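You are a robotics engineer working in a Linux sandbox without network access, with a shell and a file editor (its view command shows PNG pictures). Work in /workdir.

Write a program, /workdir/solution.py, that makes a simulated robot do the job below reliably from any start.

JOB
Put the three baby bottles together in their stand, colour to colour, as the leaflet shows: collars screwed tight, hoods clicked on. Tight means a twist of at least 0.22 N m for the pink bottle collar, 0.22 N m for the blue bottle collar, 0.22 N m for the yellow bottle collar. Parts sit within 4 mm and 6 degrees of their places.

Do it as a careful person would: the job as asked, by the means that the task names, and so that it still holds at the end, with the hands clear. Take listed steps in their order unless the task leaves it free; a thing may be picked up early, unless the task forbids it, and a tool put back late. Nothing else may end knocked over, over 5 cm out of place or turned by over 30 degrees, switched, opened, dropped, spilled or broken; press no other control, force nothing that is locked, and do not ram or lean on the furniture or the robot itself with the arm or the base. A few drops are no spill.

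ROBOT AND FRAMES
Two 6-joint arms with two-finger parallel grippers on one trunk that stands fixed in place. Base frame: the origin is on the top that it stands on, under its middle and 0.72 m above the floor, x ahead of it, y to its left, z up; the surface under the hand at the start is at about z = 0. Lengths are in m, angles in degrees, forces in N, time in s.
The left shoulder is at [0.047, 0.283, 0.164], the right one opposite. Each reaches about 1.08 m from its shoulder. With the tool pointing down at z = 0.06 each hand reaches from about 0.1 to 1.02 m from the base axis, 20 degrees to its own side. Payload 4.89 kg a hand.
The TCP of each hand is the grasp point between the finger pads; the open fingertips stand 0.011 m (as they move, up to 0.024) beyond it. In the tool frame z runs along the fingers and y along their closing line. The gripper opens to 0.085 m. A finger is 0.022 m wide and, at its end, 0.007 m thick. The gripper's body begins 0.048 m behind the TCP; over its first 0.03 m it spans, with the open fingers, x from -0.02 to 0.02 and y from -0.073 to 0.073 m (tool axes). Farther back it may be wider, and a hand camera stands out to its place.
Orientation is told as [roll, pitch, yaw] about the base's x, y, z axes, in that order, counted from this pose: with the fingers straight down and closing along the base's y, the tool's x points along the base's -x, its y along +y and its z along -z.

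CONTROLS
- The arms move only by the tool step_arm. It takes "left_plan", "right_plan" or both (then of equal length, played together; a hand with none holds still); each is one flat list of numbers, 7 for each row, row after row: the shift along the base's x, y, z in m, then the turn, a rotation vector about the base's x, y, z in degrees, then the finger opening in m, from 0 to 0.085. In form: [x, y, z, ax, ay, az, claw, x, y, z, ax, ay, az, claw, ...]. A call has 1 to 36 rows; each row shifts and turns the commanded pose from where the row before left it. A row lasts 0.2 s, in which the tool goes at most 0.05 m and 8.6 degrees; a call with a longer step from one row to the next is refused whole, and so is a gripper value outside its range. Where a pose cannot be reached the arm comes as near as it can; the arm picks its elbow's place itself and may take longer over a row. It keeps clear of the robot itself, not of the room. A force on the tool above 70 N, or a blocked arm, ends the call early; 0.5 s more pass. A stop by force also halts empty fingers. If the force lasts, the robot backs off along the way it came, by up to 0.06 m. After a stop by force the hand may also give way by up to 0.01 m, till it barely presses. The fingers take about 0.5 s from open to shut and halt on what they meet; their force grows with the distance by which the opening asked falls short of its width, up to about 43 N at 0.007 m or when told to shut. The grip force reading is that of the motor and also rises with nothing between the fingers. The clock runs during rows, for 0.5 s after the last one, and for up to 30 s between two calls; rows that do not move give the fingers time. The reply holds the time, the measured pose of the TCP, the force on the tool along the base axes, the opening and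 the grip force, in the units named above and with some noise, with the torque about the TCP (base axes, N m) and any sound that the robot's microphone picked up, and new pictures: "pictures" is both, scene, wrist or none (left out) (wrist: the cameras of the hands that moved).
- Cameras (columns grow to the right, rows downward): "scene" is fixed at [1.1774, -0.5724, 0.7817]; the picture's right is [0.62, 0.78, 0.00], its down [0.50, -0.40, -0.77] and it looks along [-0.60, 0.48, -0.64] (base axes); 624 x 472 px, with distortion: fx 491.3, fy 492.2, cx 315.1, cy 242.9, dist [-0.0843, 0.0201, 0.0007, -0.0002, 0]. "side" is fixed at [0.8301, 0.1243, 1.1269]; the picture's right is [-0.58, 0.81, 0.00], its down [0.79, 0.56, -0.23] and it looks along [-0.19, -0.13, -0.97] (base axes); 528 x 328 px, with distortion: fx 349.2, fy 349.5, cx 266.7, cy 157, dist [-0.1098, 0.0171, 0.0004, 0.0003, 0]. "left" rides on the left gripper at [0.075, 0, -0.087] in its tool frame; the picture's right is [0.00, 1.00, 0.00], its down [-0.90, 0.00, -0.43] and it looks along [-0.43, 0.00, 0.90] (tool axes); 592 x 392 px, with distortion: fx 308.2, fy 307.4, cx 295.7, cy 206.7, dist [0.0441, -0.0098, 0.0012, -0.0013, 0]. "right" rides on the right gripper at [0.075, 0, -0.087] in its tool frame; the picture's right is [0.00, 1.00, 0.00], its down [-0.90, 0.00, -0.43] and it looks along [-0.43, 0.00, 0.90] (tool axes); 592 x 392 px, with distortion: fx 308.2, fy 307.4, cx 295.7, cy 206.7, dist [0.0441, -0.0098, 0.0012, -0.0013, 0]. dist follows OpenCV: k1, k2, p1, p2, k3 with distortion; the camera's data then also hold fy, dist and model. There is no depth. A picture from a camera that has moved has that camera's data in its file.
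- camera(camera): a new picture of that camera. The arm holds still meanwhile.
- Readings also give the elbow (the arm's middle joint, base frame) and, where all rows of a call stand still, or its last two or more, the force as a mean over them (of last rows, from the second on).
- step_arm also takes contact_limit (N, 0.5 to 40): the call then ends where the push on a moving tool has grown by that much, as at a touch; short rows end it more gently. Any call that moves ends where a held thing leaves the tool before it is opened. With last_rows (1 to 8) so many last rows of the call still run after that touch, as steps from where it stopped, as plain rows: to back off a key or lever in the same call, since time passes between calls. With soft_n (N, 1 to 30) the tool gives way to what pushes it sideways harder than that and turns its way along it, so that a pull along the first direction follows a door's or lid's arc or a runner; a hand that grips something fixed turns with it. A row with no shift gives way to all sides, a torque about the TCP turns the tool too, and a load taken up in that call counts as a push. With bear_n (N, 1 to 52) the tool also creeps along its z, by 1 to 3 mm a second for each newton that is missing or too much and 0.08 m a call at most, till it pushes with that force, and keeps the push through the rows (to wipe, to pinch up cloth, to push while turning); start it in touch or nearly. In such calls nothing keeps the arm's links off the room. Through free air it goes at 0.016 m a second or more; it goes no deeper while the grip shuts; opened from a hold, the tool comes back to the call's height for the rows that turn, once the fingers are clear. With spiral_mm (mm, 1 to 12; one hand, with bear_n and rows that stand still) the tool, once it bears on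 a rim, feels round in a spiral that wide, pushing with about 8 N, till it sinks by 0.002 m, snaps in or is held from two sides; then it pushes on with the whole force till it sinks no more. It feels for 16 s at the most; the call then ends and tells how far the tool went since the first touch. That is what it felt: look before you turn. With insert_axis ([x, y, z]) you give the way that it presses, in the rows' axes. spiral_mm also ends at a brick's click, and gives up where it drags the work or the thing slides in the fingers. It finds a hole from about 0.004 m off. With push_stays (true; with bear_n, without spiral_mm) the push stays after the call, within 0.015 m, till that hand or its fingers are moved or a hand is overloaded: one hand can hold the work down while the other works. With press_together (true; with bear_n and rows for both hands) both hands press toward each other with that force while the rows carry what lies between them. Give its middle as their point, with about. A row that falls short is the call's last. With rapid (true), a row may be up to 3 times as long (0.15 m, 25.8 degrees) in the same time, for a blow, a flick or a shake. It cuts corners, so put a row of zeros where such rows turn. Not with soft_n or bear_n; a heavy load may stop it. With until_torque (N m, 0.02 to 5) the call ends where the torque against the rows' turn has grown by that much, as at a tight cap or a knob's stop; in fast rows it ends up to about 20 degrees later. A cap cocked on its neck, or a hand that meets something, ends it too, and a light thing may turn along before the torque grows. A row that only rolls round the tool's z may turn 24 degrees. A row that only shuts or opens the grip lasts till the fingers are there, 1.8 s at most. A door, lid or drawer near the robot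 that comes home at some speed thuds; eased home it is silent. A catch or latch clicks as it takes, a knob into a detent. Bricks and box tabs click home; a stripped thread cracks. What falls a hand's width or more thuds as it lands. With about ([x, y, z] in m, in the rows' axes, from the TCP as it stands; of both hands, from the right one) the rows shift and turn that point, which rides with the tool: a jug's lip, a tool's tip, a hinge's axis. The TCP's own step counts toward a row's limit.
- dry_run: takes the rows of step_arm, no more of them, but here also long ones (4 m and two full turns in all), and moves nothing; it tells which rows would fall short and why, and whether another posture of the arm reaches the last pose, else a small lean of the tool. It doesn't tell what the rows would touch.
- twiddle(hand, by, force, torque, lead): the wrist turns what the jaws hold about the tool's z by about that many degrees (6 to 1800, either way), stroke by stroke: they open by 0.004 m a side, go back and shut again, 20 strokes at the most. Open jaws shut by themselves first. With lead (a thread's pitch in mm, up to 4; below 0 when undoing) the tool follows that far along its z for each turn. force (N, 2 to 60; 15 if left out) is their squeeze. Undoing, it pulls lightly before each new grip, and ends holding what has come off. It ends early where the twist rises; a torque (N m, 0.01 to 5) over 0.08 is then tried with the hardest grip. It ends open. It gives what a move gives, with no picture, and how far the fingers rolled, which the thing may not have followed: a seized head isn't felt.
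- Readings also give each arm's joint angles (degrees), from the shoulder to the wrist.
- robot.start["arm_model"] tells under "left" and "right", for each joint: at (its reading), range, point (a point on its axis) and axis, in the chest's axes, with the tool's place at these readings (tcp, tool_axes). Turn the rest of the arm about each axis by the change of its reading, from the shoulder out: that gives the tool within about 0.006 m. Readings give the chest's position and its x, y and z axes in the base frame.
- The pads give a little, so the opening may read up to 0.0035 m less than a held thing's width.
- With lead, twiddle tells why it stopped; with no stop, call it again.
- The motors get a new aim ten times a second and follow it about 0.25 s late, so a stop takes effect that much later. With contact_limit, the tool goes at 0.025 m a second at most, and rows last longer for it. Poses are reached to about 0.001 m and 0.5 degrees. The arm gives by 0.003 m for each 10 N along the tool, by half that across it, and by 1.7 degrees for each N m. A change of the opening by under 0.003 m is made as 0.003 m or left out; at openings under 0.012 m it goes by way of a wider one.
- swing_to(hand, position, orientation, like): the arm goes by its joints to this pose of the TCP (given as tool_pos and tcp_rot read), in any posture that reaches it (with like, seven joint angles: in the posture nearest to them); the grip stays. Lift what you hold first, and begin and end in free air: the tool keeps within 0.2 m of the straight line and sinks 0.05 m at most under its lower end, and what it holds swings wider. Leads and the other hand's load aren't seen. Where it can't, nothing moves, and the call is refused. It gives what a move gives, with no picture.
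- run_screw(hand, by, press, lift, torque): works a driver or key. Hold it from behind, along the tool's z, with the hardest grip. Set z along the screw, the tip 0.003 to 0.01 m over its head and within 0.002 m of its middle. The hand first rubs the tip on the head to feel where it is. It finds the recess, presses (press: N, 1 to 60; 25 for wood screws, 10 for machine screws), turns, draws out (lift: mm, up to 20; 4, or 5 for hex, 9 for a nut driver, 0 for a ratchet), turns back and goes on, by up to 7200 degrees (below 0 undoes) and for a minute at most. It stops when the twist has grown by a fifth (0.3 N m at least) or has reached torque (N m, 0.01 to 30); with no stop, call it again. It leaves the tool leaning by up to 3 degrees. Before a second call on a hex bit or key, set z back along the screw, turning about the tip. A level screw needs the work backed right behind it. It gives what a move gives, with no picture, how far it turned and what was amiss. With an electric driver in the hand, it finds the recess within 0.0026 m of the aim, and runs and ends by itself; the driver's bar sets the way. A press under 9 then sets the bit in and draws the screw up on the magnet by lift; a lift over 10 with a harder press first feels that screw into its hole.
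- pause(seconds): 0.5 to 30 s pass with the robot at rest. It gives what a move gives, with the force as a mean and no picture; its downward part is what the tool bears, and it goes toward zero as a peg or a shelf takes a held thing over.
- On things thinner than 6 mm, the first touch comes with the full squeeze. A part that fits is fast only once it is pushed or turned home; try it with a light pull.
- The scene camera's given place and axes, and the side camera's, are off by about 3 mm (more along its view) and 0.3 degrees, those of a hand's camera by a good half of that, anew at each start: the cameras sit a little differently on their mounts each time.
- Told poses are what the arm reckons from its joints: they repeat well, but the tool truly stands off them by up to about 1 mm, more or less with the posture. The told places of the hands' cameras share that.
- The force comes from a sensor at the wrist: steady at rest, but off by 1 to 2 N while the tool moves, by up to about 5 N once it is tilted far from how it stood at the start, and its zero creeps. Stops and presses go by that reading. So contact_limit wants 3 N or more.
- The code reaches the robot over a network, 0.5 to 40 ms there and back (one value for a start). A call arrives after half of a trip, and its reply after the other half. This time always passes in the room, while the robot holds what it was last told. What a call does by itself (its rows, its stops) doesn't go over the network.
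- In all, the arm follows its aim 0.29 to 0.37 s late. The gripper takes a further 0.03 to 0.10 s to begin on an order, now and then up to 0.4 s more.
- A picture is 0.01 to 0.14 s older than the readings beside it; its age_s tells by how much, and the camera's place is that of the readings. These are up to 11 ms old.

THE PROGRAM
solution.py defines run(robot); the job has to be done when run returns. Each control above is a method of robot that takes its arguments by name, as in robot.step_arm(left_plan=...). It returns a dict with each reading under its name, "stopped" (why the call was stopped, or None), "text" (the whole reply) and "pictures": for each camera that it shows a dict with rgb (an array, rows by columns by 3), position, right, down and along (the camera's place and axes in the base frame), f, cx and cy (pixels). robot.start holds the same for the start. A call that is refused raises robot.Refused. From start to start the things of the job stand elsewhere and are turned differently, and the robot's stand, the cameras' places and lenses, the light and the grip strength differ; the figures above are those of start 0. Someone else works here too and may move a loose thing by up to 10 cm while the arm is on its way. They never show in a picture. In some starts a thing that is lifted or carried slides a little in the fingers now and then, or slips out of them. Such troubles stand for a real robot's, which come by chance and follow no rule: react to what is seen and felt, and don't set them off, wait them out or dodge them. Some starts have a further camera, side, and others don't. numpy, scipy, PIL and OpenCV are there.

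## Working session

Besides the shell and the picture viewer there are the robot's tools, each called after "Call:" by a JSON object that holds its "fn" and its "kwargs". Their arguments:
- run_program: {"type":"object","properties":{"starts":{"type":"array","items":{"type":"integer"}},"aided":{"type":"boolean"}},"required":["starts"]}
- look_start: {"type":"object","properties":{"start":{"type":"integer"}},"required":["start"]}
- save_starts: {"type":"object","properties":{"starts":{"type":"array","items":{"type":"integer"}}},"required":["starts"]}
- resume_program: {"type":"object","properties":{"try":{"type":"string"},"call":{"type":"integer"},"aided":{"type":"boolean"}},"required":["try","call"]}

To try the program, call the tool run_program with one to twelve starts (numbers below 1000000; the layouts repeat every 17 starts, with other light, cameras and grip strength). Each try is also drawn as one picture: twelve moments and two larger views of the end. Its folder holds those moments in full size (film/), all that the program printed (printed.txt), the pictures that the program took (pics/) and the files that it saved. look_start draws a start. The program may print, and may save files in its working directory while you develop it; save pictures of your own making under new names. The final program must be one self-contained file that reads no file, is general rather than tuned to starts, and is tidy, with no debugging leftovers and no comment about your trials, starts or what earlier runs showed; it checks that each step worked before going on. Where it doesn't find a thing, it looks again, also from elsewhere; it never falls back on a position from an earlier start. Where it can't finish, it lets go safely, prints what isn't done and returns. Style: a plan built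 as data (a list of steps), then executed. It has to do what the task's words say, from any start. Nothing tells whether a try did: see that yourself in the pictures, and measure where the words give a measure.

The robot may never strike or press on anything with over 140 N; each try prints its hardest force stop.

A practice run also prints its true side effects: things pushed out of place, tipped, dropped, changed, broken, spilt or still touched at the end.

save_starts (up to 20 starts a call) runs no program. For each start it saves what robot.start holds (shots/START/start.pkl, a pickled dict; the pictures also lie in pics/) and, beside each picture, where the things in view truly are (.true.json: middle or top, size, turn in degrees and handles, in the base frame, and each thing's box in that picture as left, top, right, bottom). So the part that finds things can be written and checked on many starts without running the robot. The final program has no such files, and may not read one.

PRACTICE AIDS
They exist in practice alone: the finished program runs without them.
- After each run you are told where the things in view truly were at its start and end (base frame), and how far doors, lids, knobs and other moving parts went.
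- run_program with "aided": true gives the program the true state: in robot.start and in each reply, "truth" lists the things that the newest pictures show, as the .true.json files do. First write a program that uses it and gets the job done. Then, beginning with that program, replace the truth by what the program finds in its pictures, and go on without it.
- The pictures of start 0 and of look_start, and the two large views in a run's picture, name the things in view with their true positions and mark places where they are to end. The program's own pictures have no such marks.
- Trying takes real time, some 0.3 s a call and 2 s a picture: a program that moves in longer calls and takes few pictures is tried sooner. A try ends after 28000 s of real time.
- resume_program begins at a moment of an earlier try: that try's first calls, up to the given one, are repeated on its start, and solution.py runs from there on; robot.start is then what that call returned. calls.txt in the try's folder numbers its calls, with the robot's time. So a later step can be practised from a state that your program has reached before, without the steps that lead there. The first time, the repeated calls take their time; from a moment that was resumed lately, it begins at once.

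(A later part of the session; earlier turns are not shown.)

```bash
cd /workdir && cat src/e_arm.py src/f_find.py
```

```text
# ---------------------------------------------------------------------------- moving an arm

CRUISE = 0.115          # away from its ends a way keeps above all that can stand on the table
MARGIN = 0.015          # least gap to obstacles on the way
APPROACH = 0.06         # the hand comes and goes this far along its fingers
JOINT_COST = np.array([1.0, 1.0, 0.7, 0.5, 0.5, 0.35])
JOINT_REACH = np.radians([0.9, 0.8, 0.6, 0.35, 0.3, 0.12])
AIM = np.array([-0.24, 0.0, 0.97])     # a line of sight that passes well clear of the fingers


class Arm:
    """One arm: its last readings, what it holds, and its moves."""

    def __init__(self, robot, side, things):
        self.robot, self.side, self.things = robot, side, things
        self.chain = Chain(robot.start["arm_model"][side], np.array(robot.start["chest position"]))
        self.other = None
        self.home = self.open_ground = None
        self.mount = np.zeros(6)
        self.opening = FULL_OPEN
        self.held = self.grip = None        # the part, in the tool's frame, and the grip on it
        self.claims = []        # postures that it is about to take
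        self.random = np.random.default_rng(0)
        self.read(robot.start)

    def read(self, reply):
        def reading(name):
            return np.array(reply[f"{self.side}_{name}"])

        self.position = reading("tool_pos")
        self.axes = (Rotation.from_euler("xyz", reading("tcp_rot"), degrees=True).as_matrix()
                     @ TOOL_DOWN)
        self.force, self.torque = reading("ft_force"), reading("wrist_torque")
        self.width = float(np.clip(reading("gripper_width"), 0, FULL_OPEN))
        self.posture = self.chain.solve(self.position, self.axes)

    def load(self):
        """What it holds, in the base frame."""
        return self.held.carried(self.position, self.axes)

    def spheres(self):
        hand = hand_spheres(self.width)
        return hand if self.held is None else np.vstack([hand, self.held.spheres()])

    def body(self, posture=None, spheres=None):
        """This arm as obstacles for the other one."""
        position, axes, links = self.chain.frames(self.posture if posture is None else posture)
        spheres = self.spheres() if spheres is None else spheres
        return [*links, self.chain.pedestal(),
                Spheres(position + spheres[:, :3] @ axes.T, spheres[:, 3])]

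    def fixtures(self, without=()):
        """All that stands still; the room beyond the work is unknown, and is fenced off."""
        places = np.reshape([thing.centre[:2] for thing in self.things], (-1, 2))
        fence = Fence(np.vstack([places - 0.14, [-0.26, -0.64]]).min(axis=0),
                      np.vstack([places + 0.14, [0.98, 0.64]]).max(axis=0))
        return [fence, *MAST, *(solid for thing in self.things if thing not in without
                                for solid in thing.obstacles())]

    def obstacles(self, without=()):
        return self.fixtures(without) + [solid for posture in (None, *self.other.claims)
                                         for solid in self.other.body(posture)]

    def gaps(self, postures, spheres, obstacles, floor=0.0):
        """Clearance of each posture; -1 where it is out of reach."""
        gaps = np.full(postures.shape[:-1], -1.0)
        valid = self.chain.slack(postures) > 0
        valid[valid] = self.open_ground[self.ground_cells(postures[valid])]
        if valid.any():
            gaps[valid] = self.chain.clearance(postures[valid], spheres, obstacles, floor)
        return gaps

    def ground_cells(self, postures):
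        return tuple(np.round((postures[..., :2] - Chain.LOW[:2]) / 2).astype(int).T)

    def settle_in(self):
        """Work out which headings and leans the upper arm can get to, and a place to rest."""
        grid = np.stack(np.meshgrid(*map(np.arange, Chain.LOW[:2], Chain.HIGH[:2] + 2, (2, 2)),
                                    90, 0, 90, 0, indexing="ij"), axis=-1)[:, :, 0, 0, 0, 0]
        gaps = self.chain.upper_clearance(self.chain.frames(grid)[2], self.fixtures())
        here = self.ground_cells(self.posture)
        regions, _ = ndimage.label(gaps > min(MARGIN, gaps[here] - 0.001))
        self.open_ground = regions == regions[here]
        outward = np.sign(self.chain.base[1])
        homes = np.array([[outward * head, lean, 65 - lean, 0, 90, 0]
                          for head in (40, 25, 10, -5, -20) for lean in (-30, -15, -45, 0)])
        aside = [solid for thing in self.things if thing.shape is LEAFLET for way in (-1, 1)
                 for solid in thing.moved(way * 0.04 * thing.axes[:, 0]).obstacles()]
        gaps = self.gaps(homes, self.spheres(), self.fixtures() + aside)
        self.home = homes[np.argmax(np.minimum(gaps, MARGIN + 0.005))]

    # ---- rows

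    def run(self, steps, still=0, **options):
        """Play steps of shift and turn; returns the last reply."""
        steps = np.vstack([np.reshape(steps, (-1, 6)), np.zeros((still, 6))])
        rows = np.column_stack([steps, np.full(len(steps), self.opening)])
        for first in range(0, len(rows), 36):
            reply = self.robot.step_arm(
                **{f"{self.side}_plan": rows[first:first + 36].ravel().tolist()}, **options)
            self.read(reply)
            self.other.read(reply)
            if reply["stopped"]:
                break
        return reply

    def shift(self, shift=(0, 0, 0), spin=(0, 0, 0), pace=0.03, spin_pace=7.0, **options):
        """Move by this much, in a straight line and in rows of at most the pace."""
        count = int(max(norm(np.array(shift)) / pace, norm(np.array(spin)) / spin_pace)) + 1
        return self.run(np.tile(np.append(shift, spin) / count, (count, 1)), **options)

    def move(self, position, axes, **options):
        spin = Rotation.from_matrix(axes @ self.axes.T).as_rotvec(degrees=True)
        return self.shift(position - self.position, spin, **options)

    def go(self, position, axes, **options):
        """A move that nothing should stop."""
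        if stopped := self.move(position, axes, **options)["stopped"]:
            raise Trouble(f"the {self.side} hand was stopped: {stopped}")

    def back_off(self):
        self.shift(-APPROACH * self.axes[:, 2], pace=0.015)

    def set_opening(self, opening):
        self.opening = opening
        return self.run([], still=2)

    def pose_for(self, held, part):
        """The tool's pose, nearest to the present one, in which it has the part like this."""
        axes = shortest_turn(self.axes @ held.axis, part.axis) @ self.axes
        return part.position - axes @ held.position, axes

    # ---- ways through the room

    def route(self, goal):
        """Postures to pass on a free way to the goal, or None."""
        spheres, obstacles = self.spheres(), self.obstacles()
        ends = np.array([self.posture, goal])
        places, frames, _ = self.chain.frames(ends)
        end_gaps = self.chain.clearance(ends, spheres, obstacles)

        def free(a, b):
            postures = np.linspace(a, b, int(np.abs(a - b) @ JOINT_REACH / 0.02) + 2)
            away = norm(self.chain.frames(postures)[0][:, None, :2] - places[:, :2]).min(axis=1)
            floor = np.clip(1.5 * (away[:, None] - 0.04), 0, CRUISE)
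            gone = np.abs(postures[:, None] - ends) @ JOINT_REACH
            needed = np.minimum(MARGIN, (end_gaps - 0.002 + 0.02 * gone).min(axis=1))
            return (self.chain.clearance(postures, spheres, obstacles, floor) >= needed).all()

        if free(*ends):
            return ends
        lifted = [self.chain.solve(place + lift * UP - back * frame[:, 2]
                                   - inward * unit(place - self.chain.base), frame)
                  for place, frame in zip(places, frames) for lift in (0, 0.08, 0.16, 0.26)
                  for back, inward in ((0, 0), (0.08, 0), (0, 0.1))]
        spots = self.random.uniform([0.1, -0.55, 0.28], [0.7, 0.55, 0.6], (120, 3))
        wrists = self.random.uniform([-180, -35], [180, 35], (120, 2))
        extra = np.vstack([lifted, self.chain.solve(spots, np.array([tool_axes(*w)
                                                                     for w in wrists]))])
        extra = np.vstack([extra, *(np.hstack([extra[:24, :3], np.tile(end[3:], (24, 1))])
                                    for end in ends)])
        nodes = np.vstack([ends, extra[self.gaps(extra, spheres, obstacles) > MARGIN]])
        costs = cdist(nodes * JOINT_COST, nodes * JOINT_COST) + 5
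        checked = set()
        for _ in range(300):
            lengths, before = dijkstra(costs, indices=1, return_predecessors=True)
            if np.isinf(lengths[0]):
                break
            way = [0]
            while way[-1] != 1:
                way.append(before[way[-1]])
            for a, b in zip(way, way[1:]):
                if (a, b) not in checked and not free(nodes[a], nodes[b]):
                    costs[a, b] = costs[b, a] = np.inf
                    break
                checked.add((a, b))
            else:
                return nodes[way]
        return None

    def follow(self, way):
        steps = []
        for a, b in zip(way, way[1:]):
            for count in itertools.count(2):
                places, frames, _ = self.chain.frames(np.linspace(a, b, count))
                shifts = np.diff(places, axis=0)
                spins = Rotation.from_matrix(frames[1:] @ np.swapaxes(frames[:-1], 1, 2)) \
                    .as_rotvec(degrees=True)
                if norm(shifts).max() < 0.045 and norm(spins).max() < 8.3:
                    break
            steps.append(np.hstack([shifts, spins]))
        reply = self.run(np.vstack(steps), still=1)
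        if reply["stopped"] or norm(self.position - places[-1]) > 0.006:
            raise Trouble(f"the {self.side} arm did not arrive: {reply['stopped']}")

    def travel(self, *goals):
        """Go to the first of these postures to which there is a way."""
        for goal in goals:
            way = self.route(goal)
            if way is not None:
                return self.follow(way)
        raise Trouble(f"the {self.side} arm finds no free way")

    def park(self):
        if np.abs(self.posture - self.home).max() > 2:
            self.travel(self.home)

    # ---- looking

    def view(self, picture, mount):
        view = View(picture, mount)
        view.screens = [thing.obstacles()[0] for thing in self.things if thing.shape is LEAFLET]
        for arm in (self, self.other):
            *links, pedestal, _ = arm.body()
            for link in links[:-1 if mount is arm.mount else None]:
                view.hide(np.linspace(link.start, link.end, 8), link.radius)
            view.hide(np.linspace(pedestal.foot, pedestal.foot + 0.15 * UP, 3), pedestal.radius)
            shapes = [shape for side in (-1, 1) for shape in finger_shapes(arm.width, side)]
            bulk = hand_spheres(arm.width)[sum(map(len, shapes)):]
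            for shape in shapes + ([] if mount is arm.mount else [bulk[:-4], *bulk[-4:, None]]):
                view.hide(arm.position + shape[:, :3] @ arm.axes.T, shape[:, 3])
        return view

    def picture(self):
        return self.view(self.robot.camera(camera=self.side)["pictures"][self.side], self.mount)

    def lookouts(self, target, distance, tilt, unlike=(), without=()):
        """Postures, best first, from which the camera sees the target from about this distance
        and tilt from the vertical, and from other sides than the given views."""
        frames = np.array([tool_axes(yaw, pitch) for yaw in range(0, 360, 15)
                           for pitch in (-50, -35, -20, -5, 14, 30, 45, 60, 75)] * 3)
        distances = distance * np.repeat([1, 1.2, 1.45], len(frames) // 3)
        sights = frames @ unit(AIM)
        eyes = target - distances[:, None] * sights
        postures = self.chain.solve(eyes - frames @ CAMERA_AT, frames)
        costs = (norm((postures - self.posture) * JOINT_COST) + 400 * (distances / distance - 1)
                 + 4 * np.abs(angle_between(sights, -UP) - tilt))
        for view in unlike:
            apart = angle_between(sights, unit(target - view.position))
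            costs += 6 * np.maximum(min(1.5 * tilt, 60) - apart, 0)
        lines = np.linspace(eyes, target - 0.04 * sights, 12, axis=1)
        good = ((self.gaps(postures, self.spheres(), self.obstacles(), CRUISE - MARGIN)
                 > MARGIN + 0.005) & (clearance(lines, 0.0, self.obstacles(without)) > 0.015))
        return postures[good][np.argsort(costs[good])], np.sort(costs[good])

    def look(self, *where, **how):
        self.travel(*self.lookouts(*where, **how)[0][:4])
        return self.picture()

# ---------------------------------------------------------------------------- finding things

BELIEVABLE = 0.27       # least support for a thing to count as seen
PART_LEVELS = np.arange(0.009, 0.11, 0.007)


def grid_points(xs, ys, z):
    return block_piece(xs, ys, (z,))


def find_leaflet(views):
    inside = grid_points(np.linspace(-190, 190, 8), np.linspace(20, 280, 6), 0)
    outside = np.vstack([grid_points((-240, 240), np.linspace(20, 280, 6), 0),
                         grid_points(np.linspace(-190, 190, 8), (-25, 325), 0)])
    poses = [Thing(LEAFLET, "", 0.005 * UP, turn(yaw * UP) @ turn([LEAFLET_LEAN, 0, 0]))
             for yaw in range(0, 360, 5)]
    volume = Volume(views, 0.01, np.arange(-0.02, 0.3, 0.02), (-0.3, -0.9), (1.0, 0.9))
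    guesses = volume.search(poses, lambda pose: [("pale", 1, pose.place(inside)),
                                                 ("pale", -1, pose.place(outside))], 0.05, 0.15)[:3]
    fits = [refit(guess, views, LEANING, reaches=(0.03, 0.02, 0.012, 0.008, 0.005))
            for guess in guesses]
    return max(zip(guesses, fits), key=lambda pair: pair[0].support + pair[1].support,
               default=(None, None))[1]


def find_stand(views):
    inside = grid_points((-120, -45, 45, 120), (-30, 0, 30), 22)
    outside = grid_points(np.linspace(-120, 120, 6), (-58, 58), 22)

    def marks(pose):
        return [("pale", 1, pose.place(inside)), ("pale", -1, pose.place(outside)),
                *((colour, 0.5, pose.place(np.vstack([grid_points((x - 8, x + 8), (y,), 5),
                                                      grid_points((x - 10, x + 10), (-32,), 22)])))
                  for colour, (x, y) in SOCKETS.items())]

    poses = [Thing(STAND, "", np.zeros(3), turn(yaw * UP)) for yaw in range(0, 360, 4)]
    guesses = Volume(views, 0.005, (0.005, 0.022)).search(poses, marks, 0.05, 0.8)
    return refit(guesses[0], views, LEVEL, reaches=WIDE[:-2]) if guesses else None


def nearest_views(thing, views, count=6):
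    """The closest views that have the thing's middle in sight."""
    centre = thing.centre[None]
    views = [view for view in views
             if view.local(centre)[0, 2] > 0.05 and view.sees(centre, view.project(centre))[0]]
    return sorted(views, key=lambda view: norm(view.position - centre))[:count]


def overlap(a, b):
    """How deep a part reaches into another thing."""
    spheres = a.spheres()
    return -clearance(spheres[:, :3], spheres[:, 3], b.obstacles(), floor=-1.0)


def find_boards(volume, views):
    def rim(x, y):
        return np.vstack([grid_points((-x, x), np.linspace(-y, y, 12), 10),
                          grid_points(np.linspace(-x, x, 12), (-y, y), 10)])

    poses = [Thing(BOARD, "", np.zeros(3), turn(yaw * UP)) for yaw in range(0, 180, 2)]
    guesses = volume.search(poses, lambda pose: [("light", 1, pose.place(rim(133, 115))),
                                                 ("light", -1, pose.place(rim(144, 126)))],
                            0.2, 0.2)
    return [refit(guess, nearest_views(guess, views), LEVEL) for guess in guesses[:2]]


def find_posts(volume, parts, boards):
    """Posts are told by their dark holes in a ring of wood, or by a vent that stands in them."""
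    pose = Thing(POST, "", 0.01 * UP, np.eye(3))
    ring = round_piece((34, 8.5))[::4]
    guesses = volume.search([pose], lambda _: [("dark", 1, pose.place(0.034 * UP[None])),
                                               ("dark", -1, pose.place(ring)),
                                               ("wood", 0.5, pose.place(ring))], 0.02, 0.8)
    guesses += [pose.moved(part.position * [1, 1, 0]) for part in parts
                if part.shape is VENT and part.tilt < 10]
    return [guess for guess in guesses
            if any(board.obstacles()[0].distance(guess.position) < 0.002 for board in boards)]


def resting_poses(shape, colour):
    """Upright, on its side in any direction, and upside down."""
    def rest(yaw, tilt):
        thing = Thing(shape, colour, np.zeros(3), turn(yaw * UP) @ turn([0, tilt, 0]))
        return thing.moved([*-thing.centre[:2], 0.005 - thing.lowest])

    return [rest(0, 0)], [rest(yaw, shape.lies_at) for yaw in range(0, 360, 12)], [rest(0, 180)]


def part_marks(pose):
    """Its tint within it, and none of that beside it."""
    ring = heading(np.arange(0, 360, 45.0))
    inside, beside = [], []
    for low, high, radius in MM * np.array(pose.shape.solids):
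        for height in np.linspace(low, high, int((high - low) / 0.015) + 3)[1:-1]:
            inside.append(height * UP + (0.7 * radius * ring if radius > 0.01 else ring[:1] * 0))
            beside.append(height * UP + (radius + 0.012) * ring[np.abs(ring @ pose.axes[2]) < 0.5])
    tint, _ = pose.outlines()[0]
    marks = [(tint, 1, pose.place(np.vstack(inside))), (tint, -0.5, pose.place(np.vstack(beside)))]
    if pose.shape is BOTTLE:
        marks.append((pose.colour, 1.5, pose.place(0.061 * UP + 0.024 * ring)))
    return marks


def merit(part):
    """How believable a fitted part is: well seen, resting on something, and rather upright."""
    floating = (8 * max(part.lowest - 0.014, 0) + 20 * max(part.lowest - 0.026, 0)
                + 20 * max(-0.004 - part.lowest, 0))
    return part.support - floating - 0.02 * part.tilt / 90


def find_parts(volume, views, wanted, fixed, earlier):
    """The most believable set of the wanted parts, each given as a shape and a colour, from
    earlier candidates and from what the views show between the fixed things."""
    def free(part, others):
        return all(overlap(part, other) < 0.008 for other in others)

    fixed = [thing for thing in fixed if thing.shape not in (BOARD, POST)]
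    candidates = list(earlier)
    for shape, colour in dict.fromkeys(wanted):
        for poses in resting_poses(shape, colour):
            guesses = [guess for guess in volume.search(poses, part_marks, 0.02, 0.15)
                       if volume.on_table(guess.centre) and free(guess.moved(0.012 * UP), fixed)]
            for guess in guesses[:2 + wanted.count((shape, colour))]:
                candidates.append(refit(guess, nearest_views(guess, views), reaches=WIDE))
    found, wanted = [], list(wanted)
    for part in sorted(candidates, key=lambda part: -merit(part) - 0.04 * (part in earlier)):
        kind = part.shape, part.colour
        if merit(part) > BELIEVABLE and kind in wanted and free(part, fixed + found):
            wanted.remove(kind)
            found.append(part)
    return found
```

```bash
cd /workdir && cat src/g_grasp.py src/h_table.py
```

```text
# ---------------------------------------------------------------------------- choosing grasps

LIFT = 0.06
SWEEP = 36.0            # of a stroke of the wrist while the other hand holds the bottle
ROLLS = np.arange(0, 360, 10.0)
SLANTS = (0, 15, 30, 45, 60, 70, 78, 84, 90)
SPARE_SLANTS = (*SLANTS, 105, 120, 135, 150, 165, 180)
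Grasp = namedtuple("Grasp", "cost arm grip held posture")
Meeting = namedtuple("Meeting", "posture grasps")   # the first hand's posture, the second's grasps


def in_hand(part, grip, slant):
    """The part in the tool's frame, with its axis at this angle to the fingers."""
    sine, cosine = np.sin(np.radians(slant)), np.cos(np.radians(slant))
    axis, tip = np.array([sine, 0, -cosine]), fingertip(grip.width)
    if grip in part.shape.grips:
        anchor = np.array([-0.005 * sine, 0, tip - grip.depth])
        height = grip.height + (anchor - [-0.011 * np.sign(sine), 0, tip]) @ axis
    else:
        anchor, height = np.array([0, 0, tip - grip.depth]), grip.height
    return replace(part, position=anchor - height * axis, axes=frame_around(axis))


def holds(part, grips, slants):
    """Each way to hold a part so that only the pads touch it, with its penalty; best first."""
    signed = sorted({sign * slant for slant in slants for sign in (1, -1)} - {-180})
    options = [(grip.penalty + abs(slant - slants[0]) / 45, grip, slant)
               for grip in grips for slant in signed]
    for penalty, grip, slant in sorted(options):
        held = in_hand(part, grip, slant)
        hand = np.vstack([hand_spheres(grip.width), hand_spheres(grip.opening)])
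        hand = hand[hand[:, 3] > 0]
        if clearance(hand[:, :3], hand[:, 3], held.obstacles(), floor=-1.0) > 0.001:
            yield penalty, grip, held


def tool_poses(held, part):
    """The poses of the tool, all round the part's axis, in which it has the part like this."""
    axes = frame_around(part.axis) @ turn(ROLLS[:, None] * UP) @ frame_around(held.axis).T
    return part.position - axes @ held.position, axes


def pose_costs(arm, positions, axes, stations, obstacles):
    """How tight it is for the arm at each pose of the tool, taken over all stations: spheres
    on the tool, and a shift from that pose."""
    gaps, slack = np.full(len(axes), np.inf), np.full(len(axes), np.inf)
    for spheres, shift in stations:
        alive = gaps > 0.0015
        if alive.any():
            postures = arm.chain.solve(positions + shift, axes)[alive]
            gaps[alive] = np.minimum(gaps[alive], arm.gaps(postures, spheres, obstacles, -0.012))
            slack[alive] = np.minimum(slack[alive], arm.chain.slack(postures))
    costs = 4 * np.clip(1 - gaps / 0.014, 0, 1) ** 2 + np.clip(1 - slack / 12, 0, 1)
    return np.where(gaps > 0.0015, costs, np.inf)


def hold_costs(arm, held, grip, part, rise, obstacles):
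    """For each of the tool's poses round the part: the posture, and how awkward it is to come
    along the fingers, shut them and rise by this much."""
    positions, axes = tool_poses(held, part)
    shut, wide = hand_spheres(grip.width), hand_spheres(grip.opening)
    boards = [thing.obstacles()[0] for thing in arm.things if thing.shape is BOARD]
    hands = positions[:, None] + shut[:, :3] @ np.swapaxes(axes, 1, 2)
    above = clearance(hands, shut[:, 3], boards) > 0.0012
    stations = [(np.vstack([shut, wide]), 0),
                *((wide, -share * APPROACH * axes[above, :, 2]) for share in (1, 0.5, 0.25)),
                *((shut, share * rise * UP) for share in (1, 0.5, 0.25) if rise)]
    costs = np.full(len(axes), np.inf)
    costs[above] = pose_costs(arm, positions[above], axes[above], stations, obstacles)
    return arm.chain.solve(positions, axes), costs


def beside(arm, *without):
    """What a hand has to keep clear of when it works down on the table or a board."""
    return arm.fixtures([*without, *(thing for thing in arm.things if thing.shape is BOARD)])


def placing_costs(arm, held, grip, goal, without=()):
    obstacles = beside(arm, *without) + arm.other.body(arm.other.home)
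    return hold_costs(arm, held, grip, goal, goal.shape.hover - goal.shape.seat, obstacles)


def best_grasps(arms, part, options, others=None, goal=None, without=()):
    """Grasps of a part, best first; with a goal, those that can also put it there. Others are
    the solids of a hand that has the part; without them the other arm is taken to be at rest."""
    grasps = []
    for penalty, grip, held in options:
        if grasps and penalty > grasps[0].cost:
            break
        for arm in arms:
            obstacles = beside(arm, part, *without) + (others or arm.other.body(arm.other.home))
            postures, costs = hold_costs(arm, held, grip, part, 0 if others else LIFT, obstacles)
            if goal and np.isfinite(costs).any():
                costs += placing_costs(arm, held, grip, goal, [part, *without])[1].min()
            costs += (penalty + angle_between(tool_poses(held, part)[1][..., 2], -UP) / 60
                      + np.nan_to_num(norm((postures - arm.posture) * JOINT_COST)) / 300)
            grasps += [Grasp(costs[k], arm, grip, held, postures[k]) for k in np.argsort(costs)[:3]
                       if np.isfinite(costs[k])]
        grasps.sort(key=lambda grasp: grasp.cost)
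    return grasps


def free_air(arm, held, above):
    """Postures in which the arm has a part well up in the air, not far from a place."""
    count = 400
    places = above * [1, 1, 0] + arm.random.uniform([-0.05, -0.15, 0.2], [0.15, 0.15, 0.38],
                                                    (count, 3))
    leans = heading(arm.random.uniform(0, 360, count)) * arm.random.uniform(0, 80, (count, 1))
    axes = turn(leans) @ turn(arm.random.uniform(0, 360, (count, 1)) * UP) @ TOOL_DOWN
    postures = arm.chain.solve(places, axes)
    spheres = np.vstack([hand_spheres(FULL_OPEN), held.spheres()])
    return postures[(arm.gaps(postures, spheres, arm.fixtures(), CRUISE) > 0.025)
                    & (arm.chain.slack(postures) > 15)][:40]


def best_meeting(grasp, postures, options, sweep=0.0, **terms):
    """Where the hand with this grasp best offers its part to the other hand, or None. It is
    left room to open, and to turn by the sweep or else to draw back."""
    arm, options, meetings = grasp.arm, list(options), []
    wide = np.vstack([hand_spheres(grasp.grip.width), hand_spheres(grasp.grip.opening)])
    for posture in postures:
        position, axes, _ = arm.chain.frames(posture)
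        then = (posture + [0, 0, 0, 0, 0, sweep] if sweep
                else arm.chain.solve(position - APPROACH * axes[:, 2], axes))
        if arm.gaps(then[None], wide, arm.fixtures(terms["without"]))[0] > 0.003:
            others = [solid for step in np.linspace(posture, then, 3) for solid in arm.body(step, wide)]
            grasps = best_grasps([arm.other], grasp.held.carried(position, axes), options, others,
                                 **terms)
            meetings += [Meeting(posture, grasps)] if grasps else []
            if len(meetings) == 3:
                break
    return min(meetings, key=lambda meeting: meeting.grasps[0].cost, default=None)


def fetching(arms, part, goal):
    """Grasps of a part, and the meeting at which it has to change hands, if any."""
    shape = part.shape
    grasps = best_grasps(arms, part, holds(part, shape.grips, SLANTS), goal=goal)
    if grasps:
        return grasps, None
    slants = sorted(SPARE_SLANTS, key=lambda slant: abs(slant - part.tilt))
    grasps = best_grasps(arms, part, holds(part, shape.spare_grips, slants))
    grasps += best_grasps(arms, part, holds(part, shape.grips, SLANTS))
    for grasp in list({id(grasp.held): grasp for grasp in grasps[::-1]}.values())[::-1][:4]:
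        meeting = best_meeting(grasp, free_air(grasp.arm, grasp.held, goal.position),
                               holds(part, shape.grips[::2], SLANTS[::2]), goal=goal, without=[part])
        if meeting:
            return [grasp], meeting
    return None


def tightening(arms, bottle):
    """A grasp of a closed bottle's collar, the meeting at which the other hand holds the bottle,
    and whether it has to be lifted out of the stand for that."""
    grip = CLOSED.grips[0]
    held = in_hand(bottle, grip, 0)
    side_holds = list(holds(bottle, CLOSED.spare_grips[:2], (70, 80, 60, 90)))
    ways = []
    for arm in arms:
        postures, costs = placing_costs(arm, held, grip, bottle, [bottle])
        good = np.flatnonzero(costs < 1.2)
        ways += [(Grasp(costs[good[0]], arm, grip, held, postures[good[0]]),
                  postures[good][np.argsort(np.abs(postures[good, 5]))])] if len(good) else []
    for lifted, (grasp, postures) in itertools.product((False, True), ways):
        places = free_air(grasp.arm, held, bottle.position) if lifted else postures[::2]
        meeting = best_meeting(grasp, places, side_holds, SWEEP, without=[bottle])
        if meeting and (lifted or meeting.grasps[0].cost < 4):
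            return grasp._replace(posture=postures[0]), meeting, lifted
    return None


def pushing(arms, leaflet, shift):
    """An arm, and postures from which its shut fingers can push the leaflet's edge along."""
    way, shut = unit(shift), hand_spheres(0.0)
    side = -np.sign(way @ leaflet.axes[:, 0])
    edge = leaflet.place(np.array([[side * 0.21, up, 0] for up in (0.05, 0.08, 0.11, 0.14)]))
    frames = np.array([turn(lean * heading(towards)) @ tool_axes(yaw) for yaw in range(0, 360, 15)
                       for lean, towards in [(0, 0), *((20, a) for a in range(0, 360, 90))]])
    axes = np.tile(frames, (len(edge), 1, 1))
    starts = np.repeat(edge, len(frames), axis=0) - 0.012 * axes[..., 2] - 0.036 * way
    for arm in sorted(arms, key=lambda arm: norm(arm.chain.base - edge[0])):
        others = arm.fixtures([leaflet]) + arm.other.body(arm.other.home)
        costs = (pose_costs(arm, starts, axes, [(shut, 0), (shut, 0.05 * UP)],
                            others + leaflet.obstacles())
                 + pose_costs(arm, starts, axes, [(shut, shift), (shut, shift + 0.05 * UP)],
                              others + leaflet.moved(shift).obstacles())
                 + pose_costs(arm, starts, axes, [(shut, shift + 0.024 * way)], others))
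        best = [k for k in np.argsort(costs + starts[:, 2])[:4] if costs[k] < 2.5]
        if best:
            return arm, arm.chain.solve(starts[best], axes[best])
    return None

# ---------------------------------------------------------------------------- knowing the table

SURVEY_SPOTS = [(0.62, 0.15), (0.62, 0.42), (0.4, 0.48), (0.38, 0.2), (0.16, 0.15)]
LEAFLET_PLACES = (0.0, 0.02, -0.02, 0.035, -0.035)      # how far aside it may be slid


def kind(shape, colour):
    """Vents and teats suit any bottle."""
    return shape, "" if shape in (VENT, TEAT) else colour


class Table:
    """The two arms, and all that is known of the things on the table."""

    def __init__(self, robot):
        self.robot, self.things = robot, []
        self.arms = Arm(robot, "left", self.things), Arm(robot, "right", self.things)
        self.arms[0].other, self.arms[1].other = self.arms[::-1]
        self.stand = self.leaflet = self.leaflet_was = None
        self.stacks = {colour: [] for colour in COLOURS}    # the parts in place, bottom first
        self.spare = [kind(shape, colour) for shape in (BOTTLE, VENT, TEAT, COLLAR, HOOD)
                      for colour in COLOURS]                # those that are not
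        self.earlier_views = {}

    def loose(self):
        placed = sum(self.stacks.values(), [])
        return [thing for thing in self.things if thing.shape.grips and thing not in placed]

    def around(self, place, without=(), within=0.14):
        """The things that may hide something at this place."""
        return [thing for thing in self.things if thing not in without and thing.shape is not BOARD
                and norm((thing.centre - place)[:2]) < within + 0.1 * (thing.shape is STAND)]

    def seat(self, shape, colour):
        """A part as it should stand on the stack of this colour."""
        stack = self.stacks[colour]
        place = (stack[-1].position if stack and stack[0].shape is not shape
                 else self.stand.place(MM * np.array([*SOCKETS[colour], 0])))
        return Thing(*kind(shape, colour), np.append(place[:2], shape.seat), np.eye(3))

    def add_to_stack(self, part, colour):
        self.spare.remove((part.shape, part.colour))
        self.stacks[colour].append(part)

    def unstack(self, colour, level):
        """Count the parts from this level up as loose again."""
        self.spare += [(part.shape, part.colour) for part in self.stacks[colour][level:]]
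        del self.stacks[colour][level:]

    def clear_way(self, arm):
        """Get the other arm out of this one's way."""
        try:
            arm.other.park()
        except Trouble:
            arm.park()
            arm.other.park()

    def looks(self, place, distance, tilts, arm=None, without=(), unlike=()):
        """Views of a place from different sides, by this arm or else the one that sees it best."""
        def ease(arm):
            costs = arm.lookouts(place, distance, tilts[0], without=without)[1]
            return np.mean(costs[:20]) if len(costs) else np.inf

        arm, views = arm if arm and np.isfinite(ease(arm)) else min(self.arms, key=ease), []
        self.clear_way(arm)
        arm.opening = FULL_OPEN
        for tilt in tilts:
            views.append(arm.look(place, distance, tilt, unlike=[*unlike, *views], without=without))
        return views

    # ---- the first look round

    def get_bearings(self):
        """Find the leaflet and the stand from high up, then calibrate the cameras on the stand."""
        first, mounts = self.arms[0], {arm.side: arm.mount for arm in self.arms}
        views = [first.view(picture, mounts.get(name, np.zeros(6)))
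                 for name, picture in self.robot.start["pictures"].items()]
        for dip, spin in ((25, 0), (0, 90), (0, -90), (10, 160)):
            for arm in self.arms:
                head, lean = arm.posture[0], min(arm.posture[1], 0)
                arm.follow([arm.posture, np.array([head, lean, 65 - lean, dip, 90, spin])])
            views += [arm.picture() for arm in self.arms]
            views.append(first.view(self.robot.camera(camera="scene")["pictures"]["scene"],
                                    np.zeros(6)))
            self.leaflet, self.stand = find_leaflet(views), find_stand(views)
            if all(thing and thing.support > BELIEVABLE for thing in (self.leaflet, self.stand)):
                break
        else:
            raise Trouble("the stand or the leaflet is nowhere to be seen")
        self.stand.position[2] = 0.0
        self.things += [self.leaflet, self.stand]
        for arm in self.arms:
            arm.settle_in()
        views = [view for view in views if any(view.mount is arm.mount for arm in self.arms)]
        for arm in self.arms:
            own = self.looks(self.stand.centre, 0.28, (35, 10, 45, 25), arm, [self.stand])
            self.stand.become(refit(self.stand, own, LEVEL, reaches=WIDE, calibrate=True))
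            views += own
        self.survey(views)
        self.leaflet_was = replace(self.leaflet)

    def survey(self, views=()):
        """Look over the whole table, each time from other sides than before."""
        views = list(views)
        for arm in self.arms[::-1]:
            for x, y in SURVEY_SPOTS:
                spot = (x, y * np.sign(arm.chain.base[1]), 0.02)
                if self.leaflet.obstacles()[0].distance(np.array(spot)) > 0.09:
                    before = self.earlier_views.setdefault(spot, [])
                    with suppress(Trouble):
                        before += self.looks(np.array(spot), 0.36, (25 if before else 10,), arm,
                                             self.loose(), before[-2:])
                        views.append(before[-1])
        for view in views:
            view.follow_mount()
            view.screens = []
        self.leaflet.become(refit(self.leaflet, views, LEANING, reaches=WIDE))
        for view in views:
            view.screens = self.leaflet.obstacles()[:1]
        volume = Volume(views, 0.004, PART_LEVELS)
        if not any(thing.shape is BOARD for thing in self.things):
            self.things += find_boards(volume, views)
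        self.review(volume, views, self.loose())
        for arm in self.arms:
            arm.settle_in()

    def review(self, volume, views, parts):
        """Bring the loose parts up to date. Those given should show in the views; if one does
        not, it stays as a faint obstacle till it turns up elsewhere."""
        loose = self.loose()
        earlier = [part for part in loose if part not in parts]
        for part in parts:
            earlier += [refit(part, nearest_views(part, views), reaches=WIDE,
                              among=self.around(part.centre, [part])),
                        replace(part, support=BELIEVABLE + 0.03)]
        fixed = [thing for thing in self.things if thing not in loose]
        found = find_parts(volume, views, self.spare, fixed, earlier)
        boards = [thing for thing in fixed if thing.shape is BOARD]
        for post in find_posts(volume, found, boards):
            if all(norm(post.position - thing.position) > 0.03
                   for thing in fixed if thing.shape is POST):
                fixed.append(post)
        self.things[:] = fixed + found

    # ---- closer looks

    def inspect(self, part, arm):
        """Look at a loose part closely, following it if it has moved; returns it and the views."""
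        for _ in range(3):
            spot = part.centre
            views = self.looks(spot, 0.24, (28, 28), arm, [part])
            self.review(Volume(views, 0.004, PART_LEVELS, spot[:2] - 0.17, spot[:2] + 0.17), views,
                        [other for other in self.loose() if norm(other.centre - spot) < 0.13])
            alike = [other for other in self.loose() if norm(other.centre - spot) < 0.17
                     and (other.shape, other.colour) == (part.shape, part.colour)]
            part = min(alike, key=lambda other: norm(other.centre - spot), default=None)
            if part is None:
                break
            if part.support <= BELIEVABLE + 0.04:
                self.things.remove(part)
                break
            if norm(part.centre - spot) < 0.03:
                return part, views
        raise Trouble("the part is not where it was")

    def is_seated(self, part, colour):
        off = part.position - self.seat(part.shape, colour).position
        return (part.support > BELIEVABLE and part.tilt < 5.5 and norm(off[:2]) < 0.0035
                and abs(off[2]) < 0.003)

    def move_stand(self, fitted):
        for part in sum(self.stacks.values(), []):
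            part.become(part.seen_from(self.stand.position, self.stand.axes)
                        .carried(fitted.position, fitted.axes))
        self.stand.become(fitted)

    def check_stack(self, colour, coming):
        """After a mishap: find the stand again, and see which parts are in place on it. The part
        that was coming may have fallen into place as well."""
        stack = self.stacks[colour]
        spot = self.seat(coming, colour).centre
        views = self.looks(spot, 0.28, (25, 55, 55), without=[self.stand, *stack])
        stand = refit(self.stand, views, LEVEL, reaches=WIDE, among=self.around(spot, [self.stand]))
        if stand.support < BELIEVABLE:
            stand = find_stand(views)
            if stand is None or stand.support < BELIEVABLE:
                raise Trouble("the stand is not where it was")
        self.move_stand(stand.moved(-stand.position[2] * UP))
        parts = list(stack)
        if kind(coming, colour) in self.spare and all(part.shape is not coming for part in parts):
            parts.append(self.seat(coming, colour))
        self.things[:] = [thing for thing in self.things if thing not in parts]
        fits = fit(parts, [FREE] * len(parts), views, WIDE, self.around(spot))
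        level = max((k + 1 for k, part in enumerate(fits) if part.support > BELIEVABLE), default=0)
        self.unstack(colour, 0)
        for part, fitted in zip(parts[:level], fits):
            if part is not parts[level - 1]:
                self.add_to_stack(part, colour)
                self.things.append(part)
            else:
                self.things.append(fitted)
                if self.is_seated(fitted, colour):
                    self.add_to_stack(fitted, colour)

    # ---- making room

    def with_room(self, plan):
        """What the plan gives; if it gives nothing, after the leaflet has been slid aside."""
        if found := plan():
            return found
        now, along = replace(self.leaflet), self.leaflet_was.axes[:, 0]
        aside = (now.centre - self.leaflet_was.centre) @ along
        for arm in self.arms:
            self.clear_way(arm)
        for place in sorted(LEAFLET_PLACES, key=lambda place: abs(place - aside))[1:]:
            shift = (place - aside) * along
            self.put_leaflet(now.moved(shift))
            helps = plan()
            self.put_leaflet(now)
            if helps and (push := pushing(self.arms, self.leaflet, shift)):
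                self.slide_leaflet(*push, shift)
                if found := plan():
                    return found
                break
        raise Trouble("there is no room for the hands")

    def put_leaflet(self, pose):
        self.leaflet.become(pose)
        for arm in self.arms:
            arm.settle_in()

    def slide_leaflet(self, arm, postures, shift):
        arm.set_opening(0.0)
        arm.travel(*postures)
        hand = arm.body()[-1]
        gap = clearance(hand.centres, hand.radii, self.leaflet.obstacles()[:1], floor=-1.0)
        arm.shift(shift + (gap + 0.002) * unit(shift), pace=0.004, contact_limit=15)
        arm.shift(-0.02 * unit(shift), pace=0.01)
        self.put_leaflet(self.leaflet.moved(shift))
        arm.park()
        views = self.looks(self.leaflet.centre, 0.42, (35, 35), without=[self.leaflet])
        for view in views:
            view.screens = []
        self.put_leaflet(refit(self.leaflet, views, LEANING, reaches=(0.025, 0.02, *WIDE[:5])))
```

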